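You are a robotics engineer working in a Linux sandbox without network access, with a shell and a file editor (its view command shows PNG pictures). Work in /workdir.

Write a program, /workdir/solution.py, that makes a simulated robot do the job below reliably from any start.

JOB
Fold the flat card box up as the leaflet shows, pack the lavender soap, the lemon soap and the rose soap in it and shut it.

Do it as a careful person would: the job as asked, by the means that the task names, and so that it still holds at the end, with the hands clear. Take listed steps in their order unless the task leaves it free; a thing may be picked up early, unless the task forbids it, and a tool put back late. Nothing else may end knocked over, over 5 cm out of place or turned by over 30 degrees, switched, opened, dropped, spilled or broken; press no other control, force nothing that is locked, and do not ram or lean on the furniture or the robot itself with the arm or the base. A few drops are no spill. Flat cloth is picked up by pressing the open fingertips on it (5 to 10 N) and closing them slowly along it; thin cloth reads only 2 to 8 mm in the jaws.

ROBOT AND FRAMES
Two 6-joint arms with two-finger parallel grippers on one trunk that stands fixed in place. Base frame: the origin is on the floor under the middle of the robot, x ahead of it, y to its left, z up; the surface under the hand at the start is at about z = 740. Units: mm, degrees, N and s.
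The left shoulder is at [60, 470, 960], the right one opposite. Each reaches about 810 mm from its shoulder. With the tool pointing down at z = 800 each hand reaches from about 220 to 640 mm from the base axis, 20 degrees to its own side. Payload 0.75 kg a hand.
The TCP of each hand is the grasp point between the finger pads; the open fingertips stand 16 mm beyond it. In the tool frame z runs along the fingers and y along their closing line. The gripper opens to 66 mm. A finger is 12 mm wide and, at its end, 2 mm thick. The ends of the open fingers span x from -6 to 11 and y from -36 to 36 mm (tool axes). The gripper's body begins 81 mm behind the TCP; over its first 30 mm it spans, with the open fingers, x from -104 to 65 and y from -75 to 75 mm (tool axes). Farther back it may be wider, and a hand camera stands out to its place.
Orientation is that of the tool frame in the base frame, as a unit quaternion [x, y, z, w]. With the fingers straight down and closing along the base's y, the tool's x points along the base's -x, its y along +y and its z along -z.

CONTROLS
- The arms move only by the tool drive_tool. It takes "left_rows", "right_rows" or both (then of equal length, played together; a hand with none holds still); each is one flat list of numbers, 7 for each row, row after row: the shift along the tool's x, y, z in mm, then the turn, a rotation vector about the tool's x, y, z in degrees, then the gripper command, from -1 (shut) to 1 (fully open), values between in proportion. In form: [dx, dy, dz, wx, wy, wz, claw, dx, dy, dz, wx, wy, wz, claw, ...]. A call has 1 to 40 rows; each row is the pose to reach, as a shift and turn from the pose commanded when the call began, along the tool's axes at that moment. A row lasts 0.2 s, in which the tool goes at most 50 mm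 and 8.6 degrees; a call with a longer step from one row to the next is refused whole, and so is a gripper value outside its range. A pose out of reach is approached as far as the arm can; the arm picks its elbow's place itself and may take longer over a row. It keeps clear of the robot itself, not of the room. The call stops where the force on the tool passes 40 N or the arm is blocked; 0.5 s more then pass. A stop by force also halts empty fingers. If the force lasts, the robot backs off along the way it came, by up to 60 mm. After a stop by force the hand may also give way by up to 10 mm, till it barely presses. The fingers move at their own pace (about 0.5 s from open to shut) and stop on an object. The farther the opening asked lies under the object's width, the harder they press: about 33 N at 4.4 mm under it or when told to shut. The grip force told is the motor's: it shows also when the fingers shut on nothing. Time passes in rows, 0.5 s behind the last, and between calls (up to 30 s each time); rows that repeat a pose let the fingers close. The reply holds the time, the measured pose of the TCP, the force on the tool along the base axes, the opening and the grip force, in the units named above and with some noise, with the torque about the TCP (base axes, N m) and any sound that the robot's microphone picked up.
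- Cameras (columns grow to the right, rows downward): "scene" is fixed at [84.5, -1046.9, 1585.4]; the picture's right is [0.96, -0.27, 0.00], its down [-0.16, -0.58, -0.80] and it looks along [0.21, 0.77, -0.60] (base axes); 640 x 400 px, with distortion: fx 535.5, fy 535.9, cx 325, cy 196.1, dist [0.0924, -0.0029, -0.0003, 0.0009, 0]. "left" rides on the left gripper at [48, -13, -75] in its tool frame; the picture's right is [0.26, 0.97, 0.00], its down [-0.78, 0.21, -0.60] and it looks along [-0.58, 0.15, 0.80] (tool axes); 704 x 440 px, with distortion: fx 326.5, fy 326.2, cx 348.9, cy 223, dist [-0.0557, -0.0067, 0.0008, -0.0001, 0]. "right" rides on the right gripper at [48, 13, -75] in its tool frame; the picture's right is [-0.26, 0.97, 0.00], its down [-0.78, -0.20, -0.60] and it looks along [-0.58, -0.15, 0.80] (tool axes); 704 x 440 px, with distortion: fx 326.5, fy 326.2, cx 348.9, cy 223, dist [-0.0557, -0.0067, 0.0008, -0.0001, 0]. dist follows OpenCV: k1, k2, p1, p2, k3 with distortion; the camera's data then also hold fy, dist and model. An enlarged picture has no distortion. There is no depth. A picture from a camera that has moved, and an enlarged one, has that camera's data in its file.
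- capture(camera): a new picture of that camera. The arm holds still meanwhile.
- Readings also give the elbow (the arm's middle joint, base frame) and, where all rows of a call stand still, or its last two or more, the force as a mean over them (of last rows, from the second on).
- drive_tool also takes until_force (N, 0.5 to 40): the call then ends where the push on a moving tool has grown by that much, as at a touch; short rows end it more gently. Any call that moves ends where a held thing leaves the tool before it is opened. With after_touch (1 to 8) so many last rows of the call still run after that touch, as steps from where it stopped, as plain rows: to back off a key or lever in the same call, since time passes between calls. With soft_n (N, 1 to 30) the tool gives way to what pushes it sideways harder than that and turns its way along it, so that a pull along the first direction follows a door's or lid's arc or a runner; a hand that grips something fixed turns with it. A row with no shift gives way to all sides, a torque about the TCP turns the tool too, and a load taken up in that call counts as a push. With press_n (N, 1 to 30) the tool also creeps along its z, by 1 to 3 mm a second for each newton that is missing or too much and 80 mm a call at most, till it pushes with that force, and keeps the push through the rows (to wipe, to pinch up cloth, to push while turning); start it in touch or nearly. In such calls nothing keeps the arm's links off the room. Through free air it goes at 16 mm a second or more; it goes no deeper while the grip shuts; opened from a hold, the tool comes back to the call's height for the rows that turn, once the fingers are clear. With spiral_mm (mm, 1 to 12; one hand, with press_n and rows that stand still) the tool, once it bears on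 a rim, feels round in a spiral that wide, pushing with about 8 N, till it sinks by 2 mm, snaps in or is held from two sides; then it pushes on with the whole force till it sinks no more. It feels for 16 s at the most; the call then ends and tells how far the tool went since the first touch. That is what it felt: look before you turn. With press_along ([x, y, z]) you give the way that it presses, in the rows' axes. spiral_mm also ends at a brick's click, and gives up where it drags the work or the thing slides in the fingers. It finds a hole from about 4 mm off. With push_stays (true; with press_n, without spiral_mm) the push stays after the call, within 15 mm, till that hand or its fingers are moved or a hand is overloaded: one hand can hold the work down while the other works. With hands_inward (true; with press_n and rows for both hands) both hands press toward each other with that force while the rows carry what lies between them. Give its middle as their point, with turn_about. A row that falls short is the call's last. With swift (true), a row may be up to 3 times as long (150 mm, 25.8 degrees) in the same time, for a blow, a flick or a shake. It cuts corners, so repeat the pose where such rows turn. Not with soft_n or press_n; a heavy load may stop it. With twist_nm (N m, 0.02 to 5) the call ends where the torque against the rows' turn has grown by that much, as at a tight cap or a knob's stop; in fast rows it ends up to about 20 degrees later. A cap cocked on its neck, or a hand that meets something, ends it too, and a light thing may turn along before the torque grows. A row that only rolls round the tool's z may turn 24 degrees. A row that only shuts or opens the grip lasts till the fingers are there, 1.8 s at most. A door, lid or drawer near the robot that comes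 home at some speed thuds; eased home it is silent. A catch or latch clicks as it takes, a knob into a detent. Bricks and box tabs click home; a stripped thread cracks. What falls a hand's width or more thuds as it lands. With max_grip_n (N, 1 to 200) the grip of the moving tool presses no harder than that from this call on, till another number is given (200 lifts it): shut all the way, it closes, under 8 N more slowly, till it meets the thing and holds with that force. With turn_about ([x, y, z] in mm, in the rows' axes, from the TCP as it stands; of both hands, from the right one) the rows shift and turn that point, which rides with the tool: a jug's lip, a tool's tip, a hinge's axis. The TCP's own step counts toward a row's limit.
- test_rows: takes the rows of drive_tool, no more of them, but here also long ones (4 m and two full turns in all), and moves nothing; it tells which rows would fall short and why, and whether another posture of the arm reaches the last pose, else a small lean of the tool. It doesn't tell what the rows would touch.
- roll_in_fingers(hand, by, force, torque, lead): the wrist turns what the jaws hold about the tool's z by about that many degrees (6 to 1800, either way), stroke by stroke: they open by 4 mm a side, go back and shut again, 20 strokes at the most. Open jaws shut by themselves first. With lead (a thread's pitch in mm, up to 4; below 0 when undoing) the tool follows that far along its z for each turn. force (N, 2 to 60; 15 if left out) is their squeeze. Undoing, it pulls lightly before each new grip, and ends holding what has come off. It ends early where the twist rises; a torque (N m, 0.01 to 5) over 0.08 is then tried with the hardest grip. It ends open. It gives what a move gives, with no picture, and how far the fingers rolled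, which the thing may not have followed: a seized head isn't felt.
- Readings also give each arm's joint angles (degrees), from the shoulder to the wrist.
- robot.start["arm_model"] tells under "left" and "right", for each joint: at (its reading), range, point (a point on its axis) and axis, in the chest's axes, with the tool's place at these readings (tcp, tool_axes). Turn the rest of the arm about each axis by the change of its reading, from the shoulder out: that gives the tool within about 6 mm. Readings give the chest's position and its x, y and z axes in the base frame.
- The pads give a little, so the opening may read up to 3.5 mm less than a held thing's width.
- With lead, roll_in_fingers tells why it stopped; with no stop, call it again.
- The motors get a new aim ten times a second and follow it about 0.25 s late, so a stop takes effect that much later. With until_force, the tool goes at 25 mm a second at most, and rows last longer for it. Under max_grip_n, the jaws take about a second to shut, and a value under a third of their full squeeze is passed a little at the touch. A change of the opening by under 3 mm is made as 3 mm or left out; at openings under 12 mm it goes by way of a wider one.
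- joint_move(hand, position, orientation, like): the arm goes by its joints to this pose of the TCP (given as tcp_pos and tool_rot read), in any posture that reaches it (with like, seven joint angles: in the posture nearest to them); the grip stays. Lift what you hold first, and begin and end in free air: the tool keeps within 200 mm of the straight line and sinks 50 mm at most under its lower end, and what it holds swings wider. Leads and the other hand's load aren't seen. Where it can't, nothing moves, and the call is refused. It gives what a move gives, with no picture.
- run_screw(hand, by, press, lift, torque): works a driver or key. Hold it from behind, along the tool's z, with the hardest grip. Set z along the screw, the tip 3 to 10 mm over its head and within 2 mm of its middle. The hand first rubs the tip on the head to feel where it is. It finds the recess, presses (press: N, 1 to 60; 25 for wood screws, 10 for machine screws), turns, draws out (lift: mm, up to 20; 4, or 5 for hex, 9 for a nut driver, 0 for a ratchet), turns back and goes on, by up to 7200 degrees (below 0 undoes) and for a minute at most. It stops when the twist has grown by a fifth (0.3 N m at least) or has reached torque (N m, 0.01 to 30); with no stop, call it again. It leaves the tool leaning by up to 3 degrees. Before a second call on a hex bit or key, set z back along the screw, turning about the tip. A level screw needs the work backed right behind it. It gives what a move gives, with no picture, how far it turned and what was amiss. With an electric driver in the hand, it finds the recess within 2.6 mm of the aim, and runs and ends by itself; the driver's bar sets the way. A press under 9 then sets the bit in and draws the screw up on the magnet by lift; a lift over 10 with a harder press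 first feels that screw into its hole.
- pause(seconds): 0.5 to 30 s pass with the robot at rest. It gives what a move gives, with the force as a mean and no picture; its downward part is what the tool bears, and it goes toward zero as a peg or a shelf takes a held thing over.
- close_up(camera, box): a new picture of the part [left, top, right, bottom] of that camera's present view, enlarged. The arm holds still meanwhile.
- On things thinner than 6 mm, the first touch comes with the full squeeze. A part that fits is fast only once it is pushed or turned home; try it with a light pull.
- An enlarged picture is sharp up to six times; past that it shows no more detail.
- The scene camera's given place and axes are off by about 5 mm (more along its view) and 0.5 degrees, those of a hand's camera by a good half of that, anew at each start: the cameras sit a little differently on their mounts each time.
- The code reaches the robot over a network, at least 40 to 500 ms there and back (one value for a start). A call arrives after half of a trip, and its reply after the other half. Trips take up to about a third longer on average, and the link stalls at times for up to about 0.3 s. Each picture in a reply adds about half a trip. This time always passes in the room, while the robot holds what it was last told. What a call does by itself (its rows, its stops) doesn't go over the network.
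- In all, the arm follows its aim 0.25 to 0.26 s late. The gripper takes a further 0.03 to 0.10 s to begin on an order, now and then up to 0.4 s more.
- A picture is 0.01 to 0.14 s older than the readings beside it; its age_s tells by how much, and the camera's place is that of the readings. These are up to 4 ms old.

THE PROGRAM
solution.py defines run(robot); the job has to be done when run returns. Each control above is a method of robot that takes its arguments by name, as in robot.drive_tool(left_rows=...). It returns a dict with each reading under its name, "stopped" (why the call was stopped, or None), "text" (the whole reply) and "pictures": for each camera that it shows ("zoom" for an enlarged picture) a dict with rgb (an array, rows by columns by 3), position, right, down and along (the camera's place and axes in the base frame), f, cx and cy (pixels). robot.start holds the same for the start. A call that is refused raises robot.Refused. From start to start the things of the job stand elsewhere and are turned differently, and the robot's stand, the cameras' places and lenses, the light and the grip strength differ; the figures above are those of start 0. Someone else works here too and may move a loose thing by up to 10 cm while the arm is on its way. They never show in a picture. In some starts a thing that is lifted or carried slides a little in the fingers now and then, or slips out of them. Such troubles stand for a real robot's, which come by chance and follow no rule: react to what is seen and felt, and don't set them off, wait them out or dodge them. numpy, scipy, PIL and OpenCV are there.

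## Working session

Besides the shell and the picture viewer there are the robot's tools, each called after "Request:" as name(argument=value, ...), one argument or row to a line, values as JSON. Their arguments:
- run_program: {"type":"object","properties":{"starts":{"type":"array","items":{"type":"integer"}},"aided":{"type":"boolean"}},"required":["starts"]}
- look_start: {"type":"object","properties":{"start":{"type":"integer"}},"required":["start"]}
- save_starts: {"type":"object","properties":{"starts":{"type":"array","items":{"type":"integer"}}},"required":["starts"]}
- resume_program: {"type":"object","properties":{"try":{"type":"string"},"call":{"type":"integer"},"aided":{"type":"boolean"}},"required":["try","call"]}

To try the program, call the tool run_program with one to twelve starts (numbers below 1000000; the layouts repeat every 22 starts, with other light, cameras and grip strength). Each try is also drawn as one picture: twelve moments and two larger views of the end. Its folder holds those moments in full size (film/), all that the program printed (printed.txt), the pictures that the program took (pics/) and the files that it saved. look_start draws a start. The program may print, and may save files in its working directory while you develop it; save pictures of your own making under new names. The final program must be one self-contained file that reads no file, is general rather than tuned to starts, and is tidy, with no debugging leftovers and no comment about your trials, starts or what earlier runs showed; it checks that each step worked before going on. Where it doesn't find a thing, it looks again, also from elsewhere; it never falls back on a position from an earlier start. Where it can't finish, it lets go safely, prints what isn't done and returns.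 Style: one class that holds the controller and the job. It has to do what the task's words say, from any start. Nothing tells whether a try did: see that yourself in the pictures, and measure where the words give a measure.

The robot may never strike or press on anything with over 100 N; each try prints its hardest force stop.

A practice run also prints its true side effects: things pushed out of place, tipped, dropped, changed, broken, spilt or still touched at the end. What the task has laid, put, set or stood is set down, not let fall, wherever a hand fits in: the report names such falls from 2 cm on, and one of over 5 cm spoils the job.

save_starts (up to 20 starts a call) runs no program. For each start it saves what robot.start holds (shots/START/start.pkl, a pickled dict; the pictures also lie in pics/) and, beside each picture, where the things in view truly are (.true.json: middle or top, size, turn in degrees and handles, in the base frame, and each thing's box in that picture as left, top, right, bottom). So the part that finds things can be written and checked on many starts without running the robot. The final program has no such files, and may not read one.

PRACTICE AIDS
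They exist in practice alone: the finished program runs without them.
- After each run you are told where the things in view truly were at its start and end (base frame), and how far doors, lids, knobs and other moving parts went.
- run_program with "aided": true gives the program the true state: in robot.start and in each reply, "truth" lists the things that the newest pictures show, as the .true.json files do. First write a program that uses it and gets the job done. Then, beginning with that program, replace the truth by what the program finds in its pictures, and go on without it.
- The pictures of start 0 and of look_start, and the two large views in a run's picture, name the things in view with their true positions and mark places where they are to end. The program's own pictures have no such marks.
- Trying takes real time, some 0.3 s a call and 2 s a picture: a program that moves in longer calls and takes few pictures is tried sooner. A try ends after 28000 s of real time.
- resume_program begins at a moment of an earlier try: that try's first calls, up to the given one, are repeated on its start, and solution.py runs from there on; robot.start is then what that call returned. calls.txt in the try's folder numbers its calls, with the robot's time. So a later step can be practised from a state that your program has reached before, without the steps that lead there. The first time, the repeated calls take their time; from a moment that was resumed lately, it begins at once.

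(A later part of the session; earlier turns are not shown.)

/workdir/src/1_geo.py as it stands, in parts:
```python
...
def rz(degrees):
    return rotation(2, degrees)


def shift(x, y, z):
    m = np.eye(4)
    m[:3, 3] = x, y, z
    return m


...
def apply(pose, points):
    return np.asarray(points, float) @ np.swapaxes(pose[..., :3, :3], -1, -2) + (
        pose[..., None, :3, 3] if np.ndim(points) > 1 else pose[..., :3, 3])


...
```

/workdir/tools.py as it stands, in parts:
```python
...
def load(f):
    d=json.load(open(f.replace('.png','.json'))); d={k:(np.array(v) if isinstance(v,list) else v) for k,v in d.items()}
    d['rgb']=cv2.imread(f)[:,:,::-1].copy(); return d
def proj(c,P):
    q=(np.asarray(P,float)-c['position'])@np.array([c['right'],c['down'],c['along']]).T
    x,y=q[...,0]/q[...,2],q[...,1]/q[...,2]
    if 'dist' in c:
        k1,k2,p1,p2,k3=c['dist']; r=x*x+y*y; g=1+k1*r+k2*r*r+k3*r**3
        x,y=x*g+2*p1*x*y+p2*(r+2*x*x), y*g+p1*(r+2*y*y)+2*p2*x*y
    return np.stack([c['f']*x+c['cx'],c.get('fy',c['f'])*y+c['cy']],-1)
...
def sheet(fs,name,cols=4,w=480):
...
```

View /workdir/v/leaf.png

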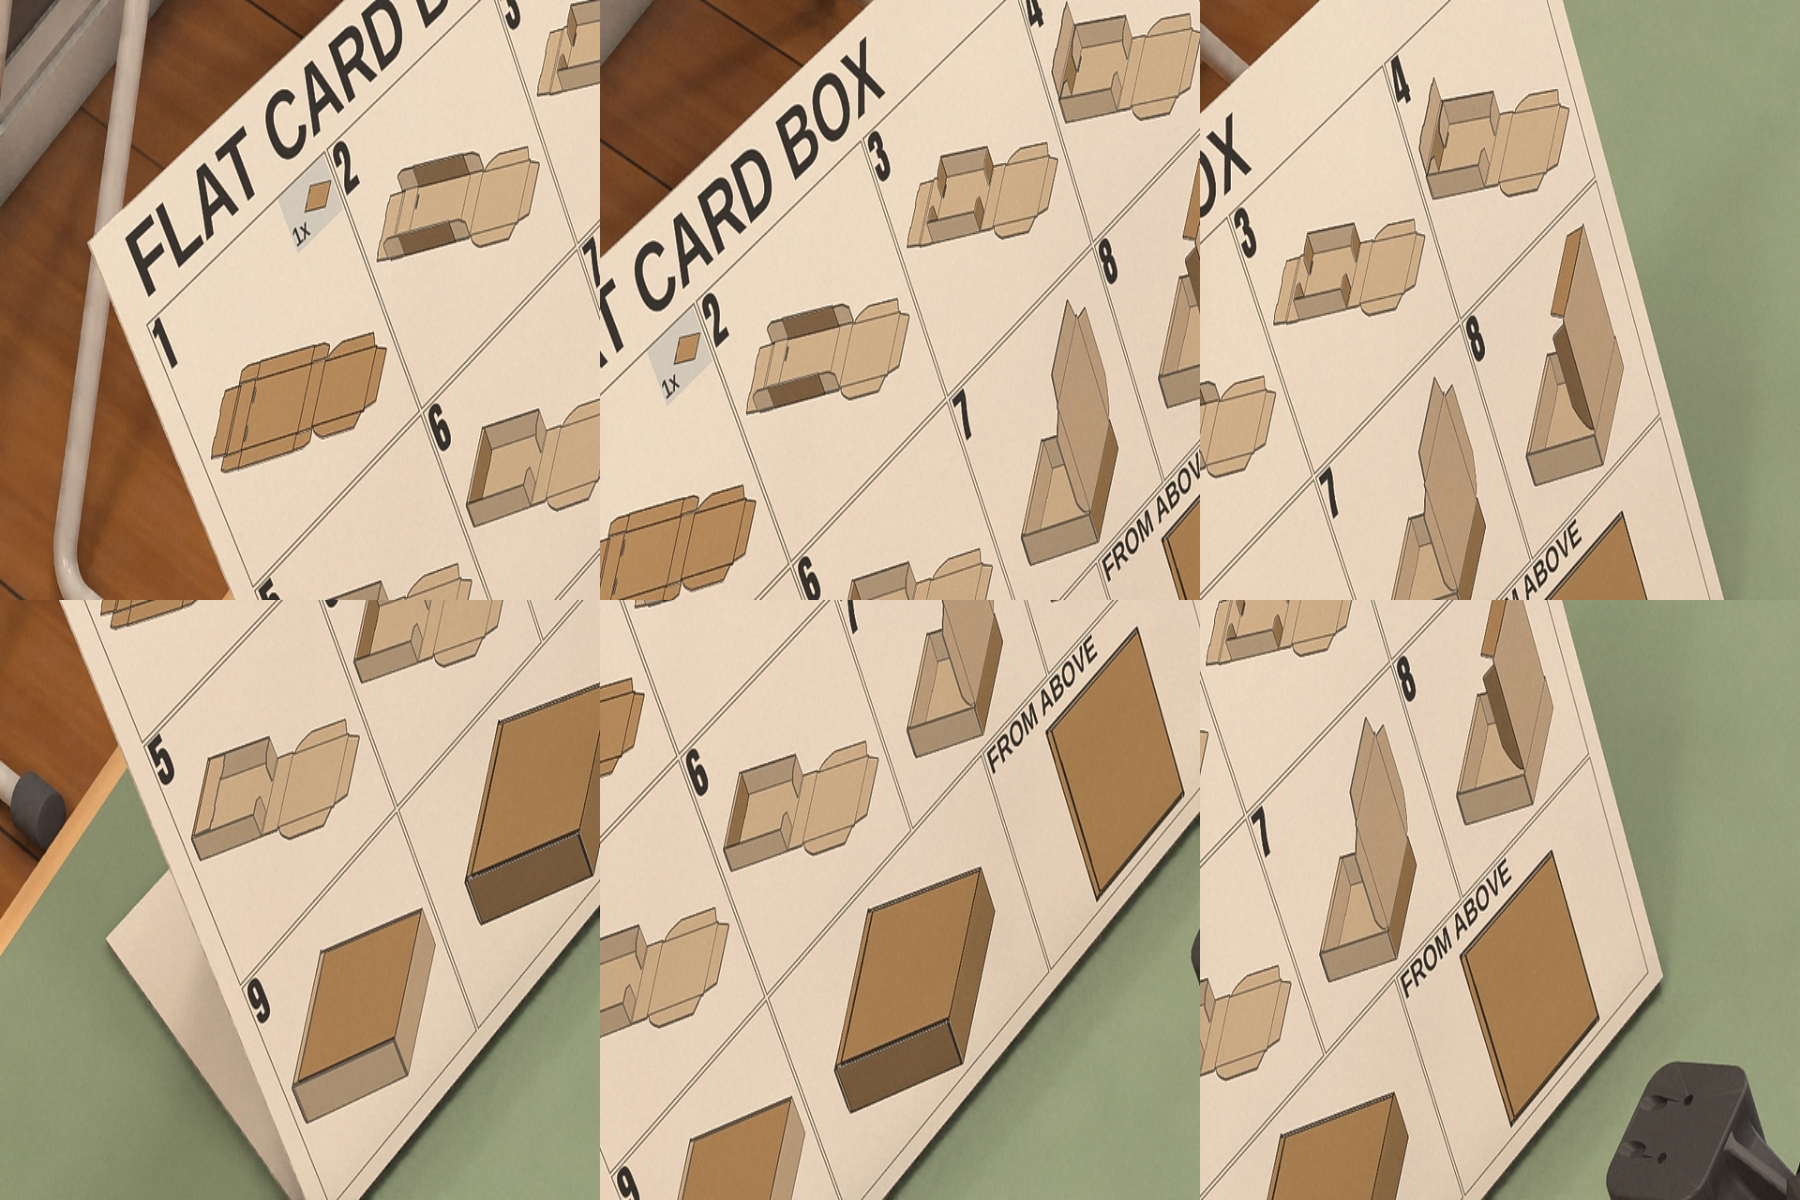

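View /workdir/v/sc0.png

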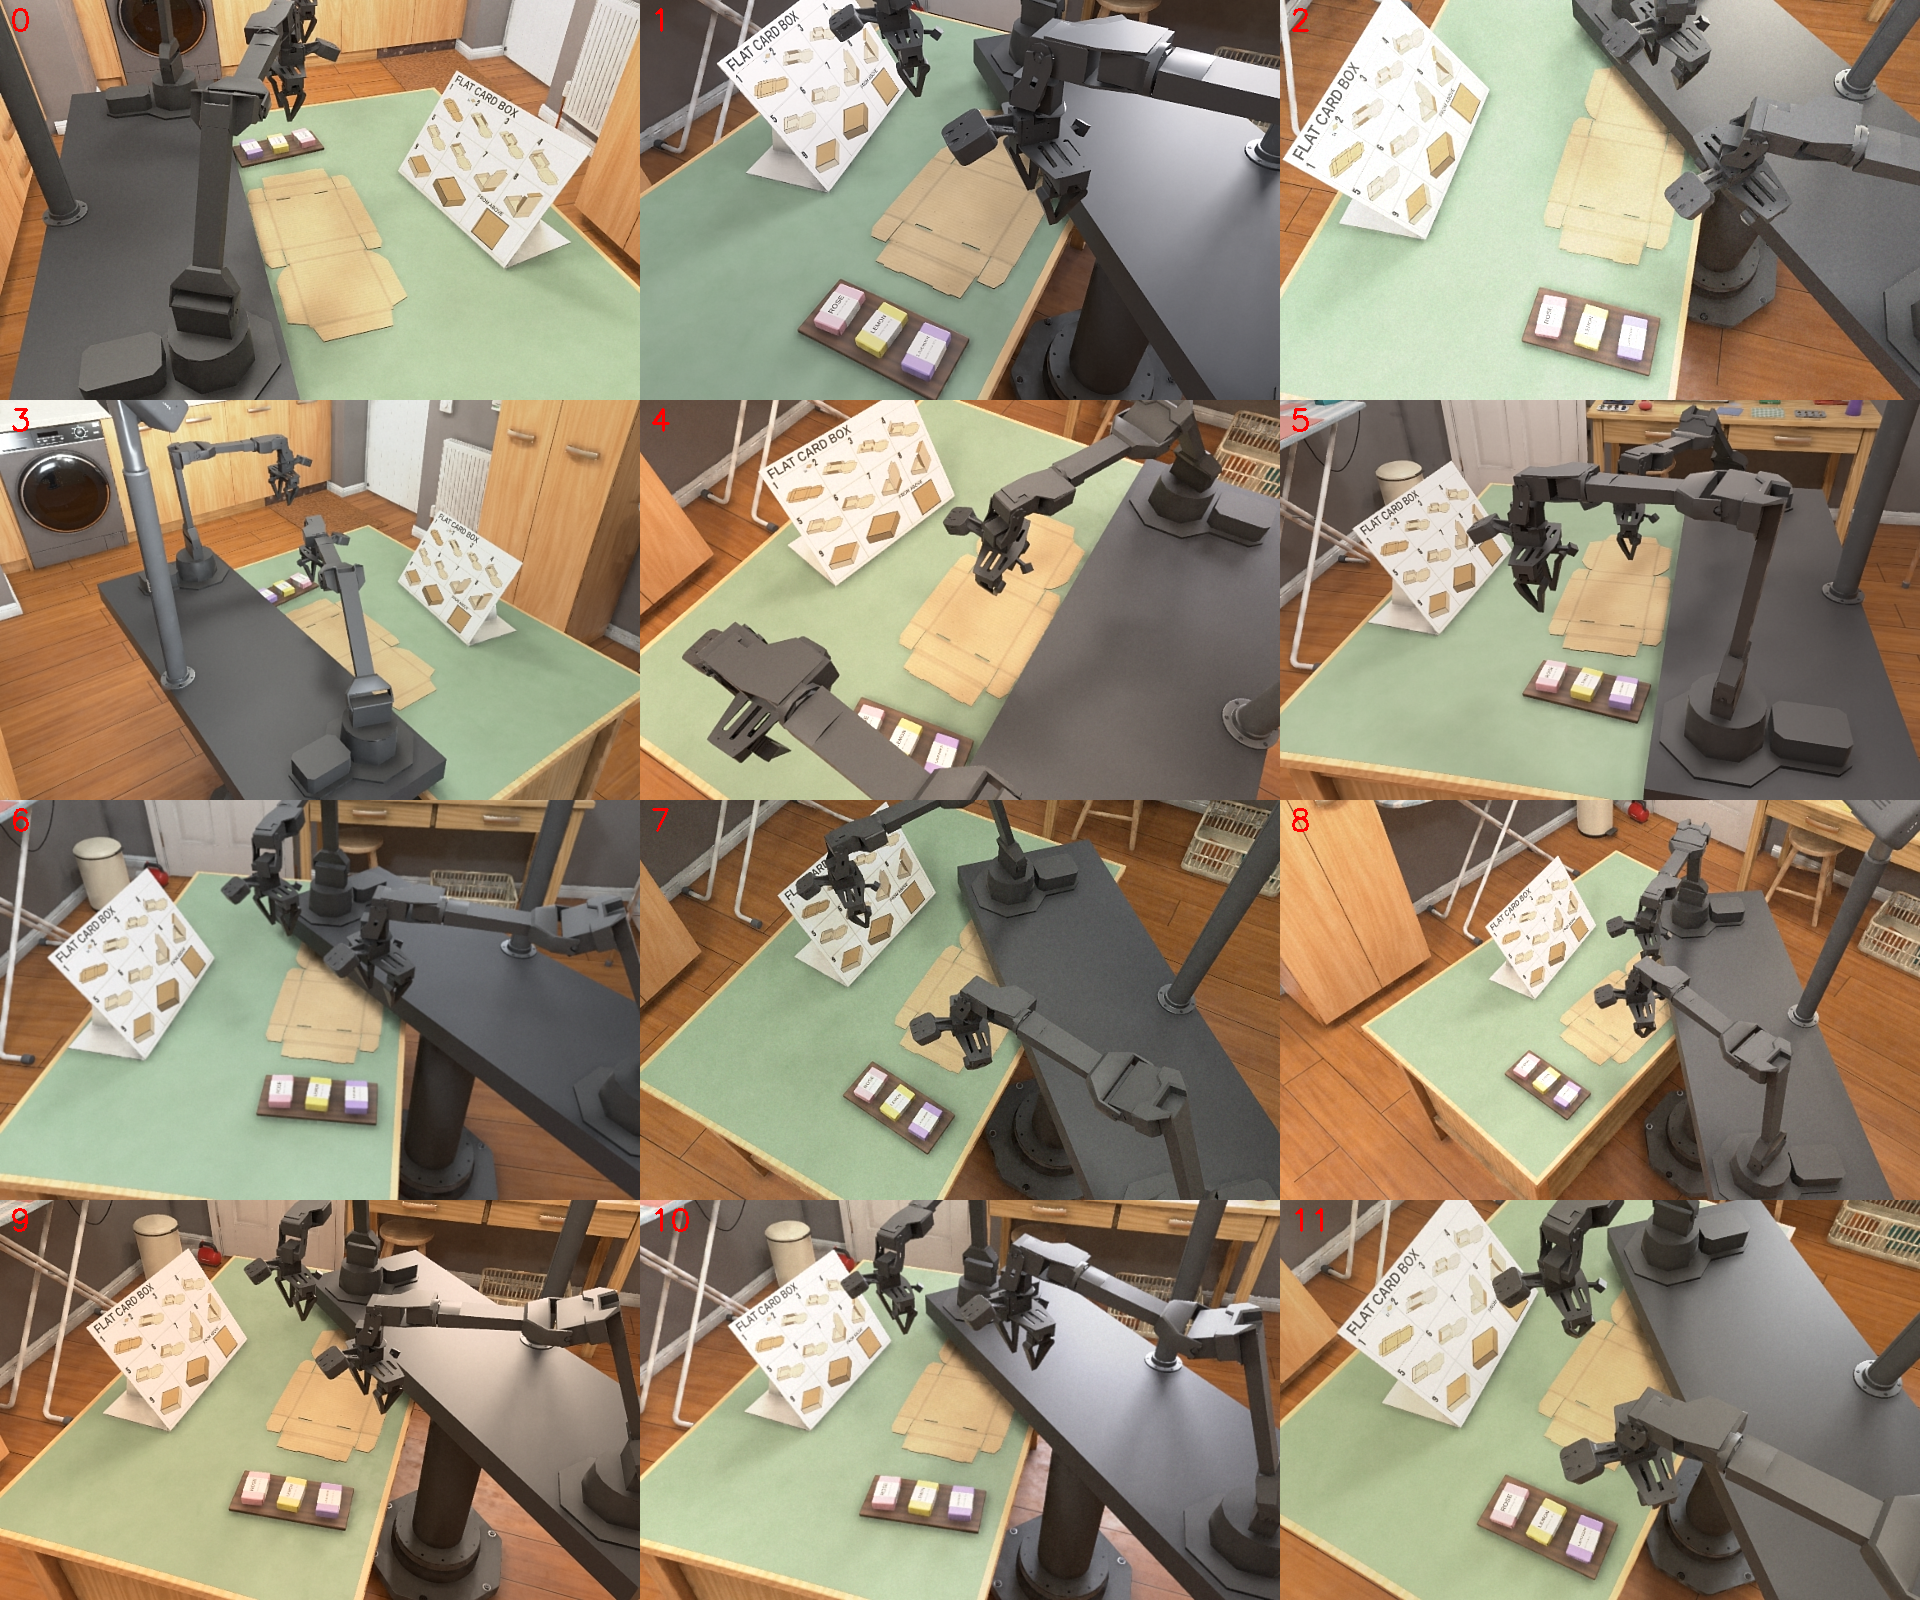

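```bash
cd /workdir; cat src/1_geo.py src/2_ctl.py > sol.py; cat > /tmp/col.py <<'E'
import sys; sys.path.insert(0,'/workdir')
from sol import *
import tools,json,pickle
np.set_printoptions(precision=3,suppress=True,linewidth=200)
for s in range(0,40):
    st=pickle.load(open(f'shots/{s}/start.pkl','rb'))
    t={x['name']:x for c in ('scene','left','right') for x in json.load(open(f'shots/{s}/pics/000_{c}.true.json'))['things']}
    if 'flat card box' not in t: continue
    b=t['flat card box']; B=shift(*b['centre'])@rz(b['yaw']+180)
    out=f'{s:2d}'
    for c in ('scene','left','right'):
        p=st['pictures'][c]; im=cv2.GaussianBlur(p['rgb'].astype(np.float32),(0,0),1)
        a=(im[...,0]-im[...,1])/(im[...,0]+im[...,1]+1); bb=(im[...,1]-im[...,2])/(im[...,2]+im[...,1]+1)
        def at(P):
            u=tools.proj(p,apply(B,P)).round().astype(int); ok=(u>=0).all(1)&(u[:,0]<a.shape[1])&(u[:,1]<a.shape[0]); u=u[ok]
            v=np.c_[a[u[:,1],u[:,0]],bb[u[:,1],u[:,0]],im[u[:,1],u[:,0],1]]; v=v[v[:,2]>100]
            return '%+.2f %+.2f %3d'%tuple(np.median(v,0)) if len(v)>10 else ' '*15
        out+=' | '+at([(x,y,0) for x in range(-70,70,10) for y in range(-300,150,10)])+'  '+at([(x,y,0) for x in range(170,230,10) for y in range(-300,250,10)])
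    print(out)
E
python3 /tmp/col.py
```

```text
 0 | +0.06 +0.15 203  -0.05 +0.10 203 | -0.05 +0.11 222  -0.05 +0.11 226 | +0.07 +0.15 192  -0.05 +0.11 187
 1 | +0.07 +0.11 173  -0.07 +0.07 173 | +0.07 +0.13 174  +0.01 +0.08 159 | +0.07 +0.11 171  -0.07 +0.08 163
 2 | +0.02 +0.11 225  -0.05 +0.07 226 | +0.02 +0.10 225  +0.02 +0.09 215 | +0.02 +0.12 170  -0.06 +0.09 167
 3 | +0.06 +0.14 189  -0.06 +0.10 186 | -0.05 +0.09 187  -0.05 +0.09 187 | +0.09 +0.15 153  -0.04 +0.11 155
 4 | +0.08 +0.16 202  -0.02 +0.12 208 | -0.03 +0.13 191  -0.03 +0.12 194 | +0.09 +0.17 185  -0.03 +0.12 186
 5 | +0.09 +0.14 179  -0.04 +0.09 189 | -0.03 +0.10 172  -0.04 +0.10 174 | +0.06 +0.12 189  -0.08 +0.08 201
 6 | +0.06 +0.12 191  -0.07 +0.08 185 | +0.04 +0.12 179  -0.08 +0.09 176 | +0.05 +0.13 193  -0.08 +0.09 189
 7 | +0.05 +0.12 122  -0.06 +0.11 178 | +0.10 +0.17 175  -0.03 +0.13 173 | +0.04 +0.11 154  -0.04 +0.11 154
 8 | +0.05 +0.14 206  -0.04 +0.10 212 | +0.03 +0.13 186  -0.02 +0.09 182 | +0.08 +0.15 175  -0.04 +0.11 179
 9 | +0.12 +0.19 182  -0.01 +0.14 180 | +0.06 +0.15 180  +0.06 +0.12 175 | +0.07 +0.15 181  -0.06 +0.11 170
10 | +0.08 +0.15 178  -0.04 +0.10 189 | +0.05 +0.14 195  -0.05 +0.10 194 | -0.07 +0.08 159  -0.07 +0.08 159
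11 | +0.06 +0.17 180  -0.04 +0.12 183 | +0.04 +0.15 197  +0.02 +0.13 201 | +0.07 +0.17 175  -0.05 +0.13 170
12 | +0.02 +0.00 116  -0.04 +0.08 198 | +0.04 +0.11 226  -0.06 +0.07 228 | +0.01 +0.07 178  -0.06 +0.07 179
13 | +0.06 +0.14 179  -0.06 +0.09 186 |                  +0.14 +0.19 170 | +0.08 +0.15 202  -0.05 +0.11 187
14 | +0.03 +0.12 216  -0.04 +0.09 214 | -0.05 +0.10 211  -0.05 +0.09 214 | +0.05 +0.16 195  -0.05 +0.12 189
15 | +0.07 +0.15 184  -0.05 +0.10 174 | +0.03 +0.11 172  -0.10 +0.07 167 | +0.09 +0.16 174  -0.05 +0.12 164
16 | +0.06 +0.11 193  -0.07 +0.07 187 |                  +0.19 +0.20 121 | +0.06 +0.10 188  -0.08 +0.05 173
17 | +0.03 +0.12 208  -0.06 +0.08 210 | +0.04 +0.14 194  -0.06 +0.10 184 | +0.03 +0.13 200  -0.07 +0.08 183
18 | +0.08 +0.16 197  -0.03 +0.12 187 | +0.07 +0.07 117  +0.00 +0.12 252 | +0.08 +0.16 183  -0.05 +0.12 165
19 | +0.08 +0.15 177  -0.04 +0.11 162 | +0.08 +0.11 162  +0.08 +0.11 165 | +0.08 +0.13 169  -0.06 +0.09 151
20 | +0.07 +0.15 198  -0.00 +0.07 136 | +0.04 +0.13 197  -0.03 +0.10 177 | +0.07 +0.14 176  -0.06 +0.10 157
21 | +0.08 +0.15 180  -0.04 +0.11 185 | -0.02 +0.12 163  -0.02 +0.12 164 | +0.08 +0.15 188  -0.05 +0.11 195
22 | +0.02 +0.12 205  -0.07 +0.08 203 | +0.00 +0.12 247                  | +0.02 +0.12 210  -0.09 +0.08 197
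23 | +0.07 +0.15 199  -0.05 +0.11 184 | +0.01 +0.16 245  +0.01 +0.12 227 | +0.08 +0.15 166  -0.04 +0.11 157
24 | +0.04 +0.14 191  -0.06 +0.10 177 | +0.05 +0.14 217  +0.05 +0.13 218 | +0.08 +0.15 167  -0.04 +0.11 153
25 | +0.05 +0.14 222  -0.03 +0.09 218 | +0.03 +0.13 210  -0.05 +0.09 210 | +0.06 +0.14 197  -0.06 +0.10 197
26 | +0.01 +0.14 246  -0.04 +0.07 223 | -0.04 +0.10 209  -0.04 +0.09 209 | +0.04 +0.13 177  -0.07 +0.09 182
27 | +0.05 +0.14 199  -0.05 +0.10 204 | +0.02 +0.12 212  -0.07 +0.07 212 | +0.06 +0.14 223  -0.06 +0.09 216
28 | +0.05 +0.15 190  -0.05 +0.10 184 | +0.04 +0.15 224  +0.03 +0.14 224 | +0.06 +0.16 223  -0.03 +0.11 210
29 | +0.05 +0.13 196  -0.06 +0.09 195 | +0.06 +0.14 184  -0.04 +0.10 177 | +0.00 +0.13 253  -0.05 +0.09 243
30 | +0.04 +0.14 216  -0.07 +0.10 205 | +0.03 +0.12 201  -0.01 +0.09 194 | +0.04 +0.13 192  -0.07 +0.09 184
31 | +0.08 +0.16 190  -0.03 +0.12 178 | +0.05 +0.14 223  +0.05 +0.12 212 | +0.10 +0.16 165  -0.02 +0.12 150
32 | +0.05 +0.14 208  -0.03 +0.10 209 | +0.04 +0.14 216  +0.03 +0.10 217 | -0.06 +0.11 165  -0.06 +0.11 166
33 | +0.07 +0.15 196  -0.01 +0.12 201 | +0.03 +0.13 201  -0.02 +0.10 190 | +0.05 +0.16 183  -0.05 +0.12 180
34 | +0.04 +0.15 195  -0.08 +0.10 190 |                                  | +0.04 +0.11 177  -0.10 +0.07 170
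35 | +0.07 +0.14 188  -0.04 +0.11 217 |                  +0.17 +0.21 142 | +0.08 +0.16 179  -0.06 +0.10 142
36 | +0.04 +0.12 175  -0.09 +0.07 181 | -0.08 +0.08 176  -0.08 +0.08 175 | +0.05 +0.12 179  -0.09 +0.08 175
37 | +0.07 +0.15 196  +0.02 +0.04 130 | +0.08 +0.16 183  +0.00 +0.13 185 | +0.06 +0.14 170  -0.04 +0.11 161
38 | +0.11 +0.17 166  -0.02 +0.13 165 | +0.11 +0.18 191  +0.11 +0.17 183 | +0.10 +0.17 162  -0.03 +0.12 156
39 | +0.05 +0.13 196  -0.06 +0.09 189 | +0.06 +0.12 194  -0.05 +0.09 190 | +0.01 +0.13 137  +0.01 +0.13 138/tmp/col.py:15: RuntimeWarning: invalid value encountered in cast
  u=tools.proj(p,apply(B,P)).round().astype(int); ok=(u>=0).all(1)&(u[:,0]<a.shape[1])&(u[:,1]<a.shape[0]); u=u[ok]
```

```bash
cd /workdir; ls runs/024_start4/pics runs/008_start4/pics | head -60; python3 -c "
from tools import *
fs=sorted(glob.glob('runs/008_start4/pics/*_left.png')+glob.glob('runs/008_start4/pics/*_right.png'))
sheet(fs[2:14],'s',4,440)"
```

```text
runs/008_start4/pics:
000_left.json
000_left.png
000_right.json
000_right.png
000_scene.json
000_scene.png
005_right.json
005_right.png
007_right.json
007_right.png
010_right.json
010_right.png
012_right.json
012_right.png
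015_right.json
015_right.png
017_right.json
017_right.png
022_left.json
022_left.png
024_left.json
024_left.png
027_left.json
027_left.png
029_left.json
029_left.png
032_left.json
032_left.png
034_left.json
034_left.png
048_zoom.json
048_zoom.png
050_zoom.json
050_zoom.png
053_zoom.json
053_zoom.png

runs/024_start4/pics:
064_zoom.json
064_zoom.png
067_zoom.json
067_zoom.png
069_zoom.json
069_zoom.png
071_zoom.json
071_zoom.png
073_zoom.json
073_zoom.png
076_zoom.json
076_zoom.png
079_zoom.json
079_zoom.png
082_zoom.json
082_zoom.png
085_zoom.json
085_zoom.png
087_zoom.json
087_zoom.png
089_zoom.json
```

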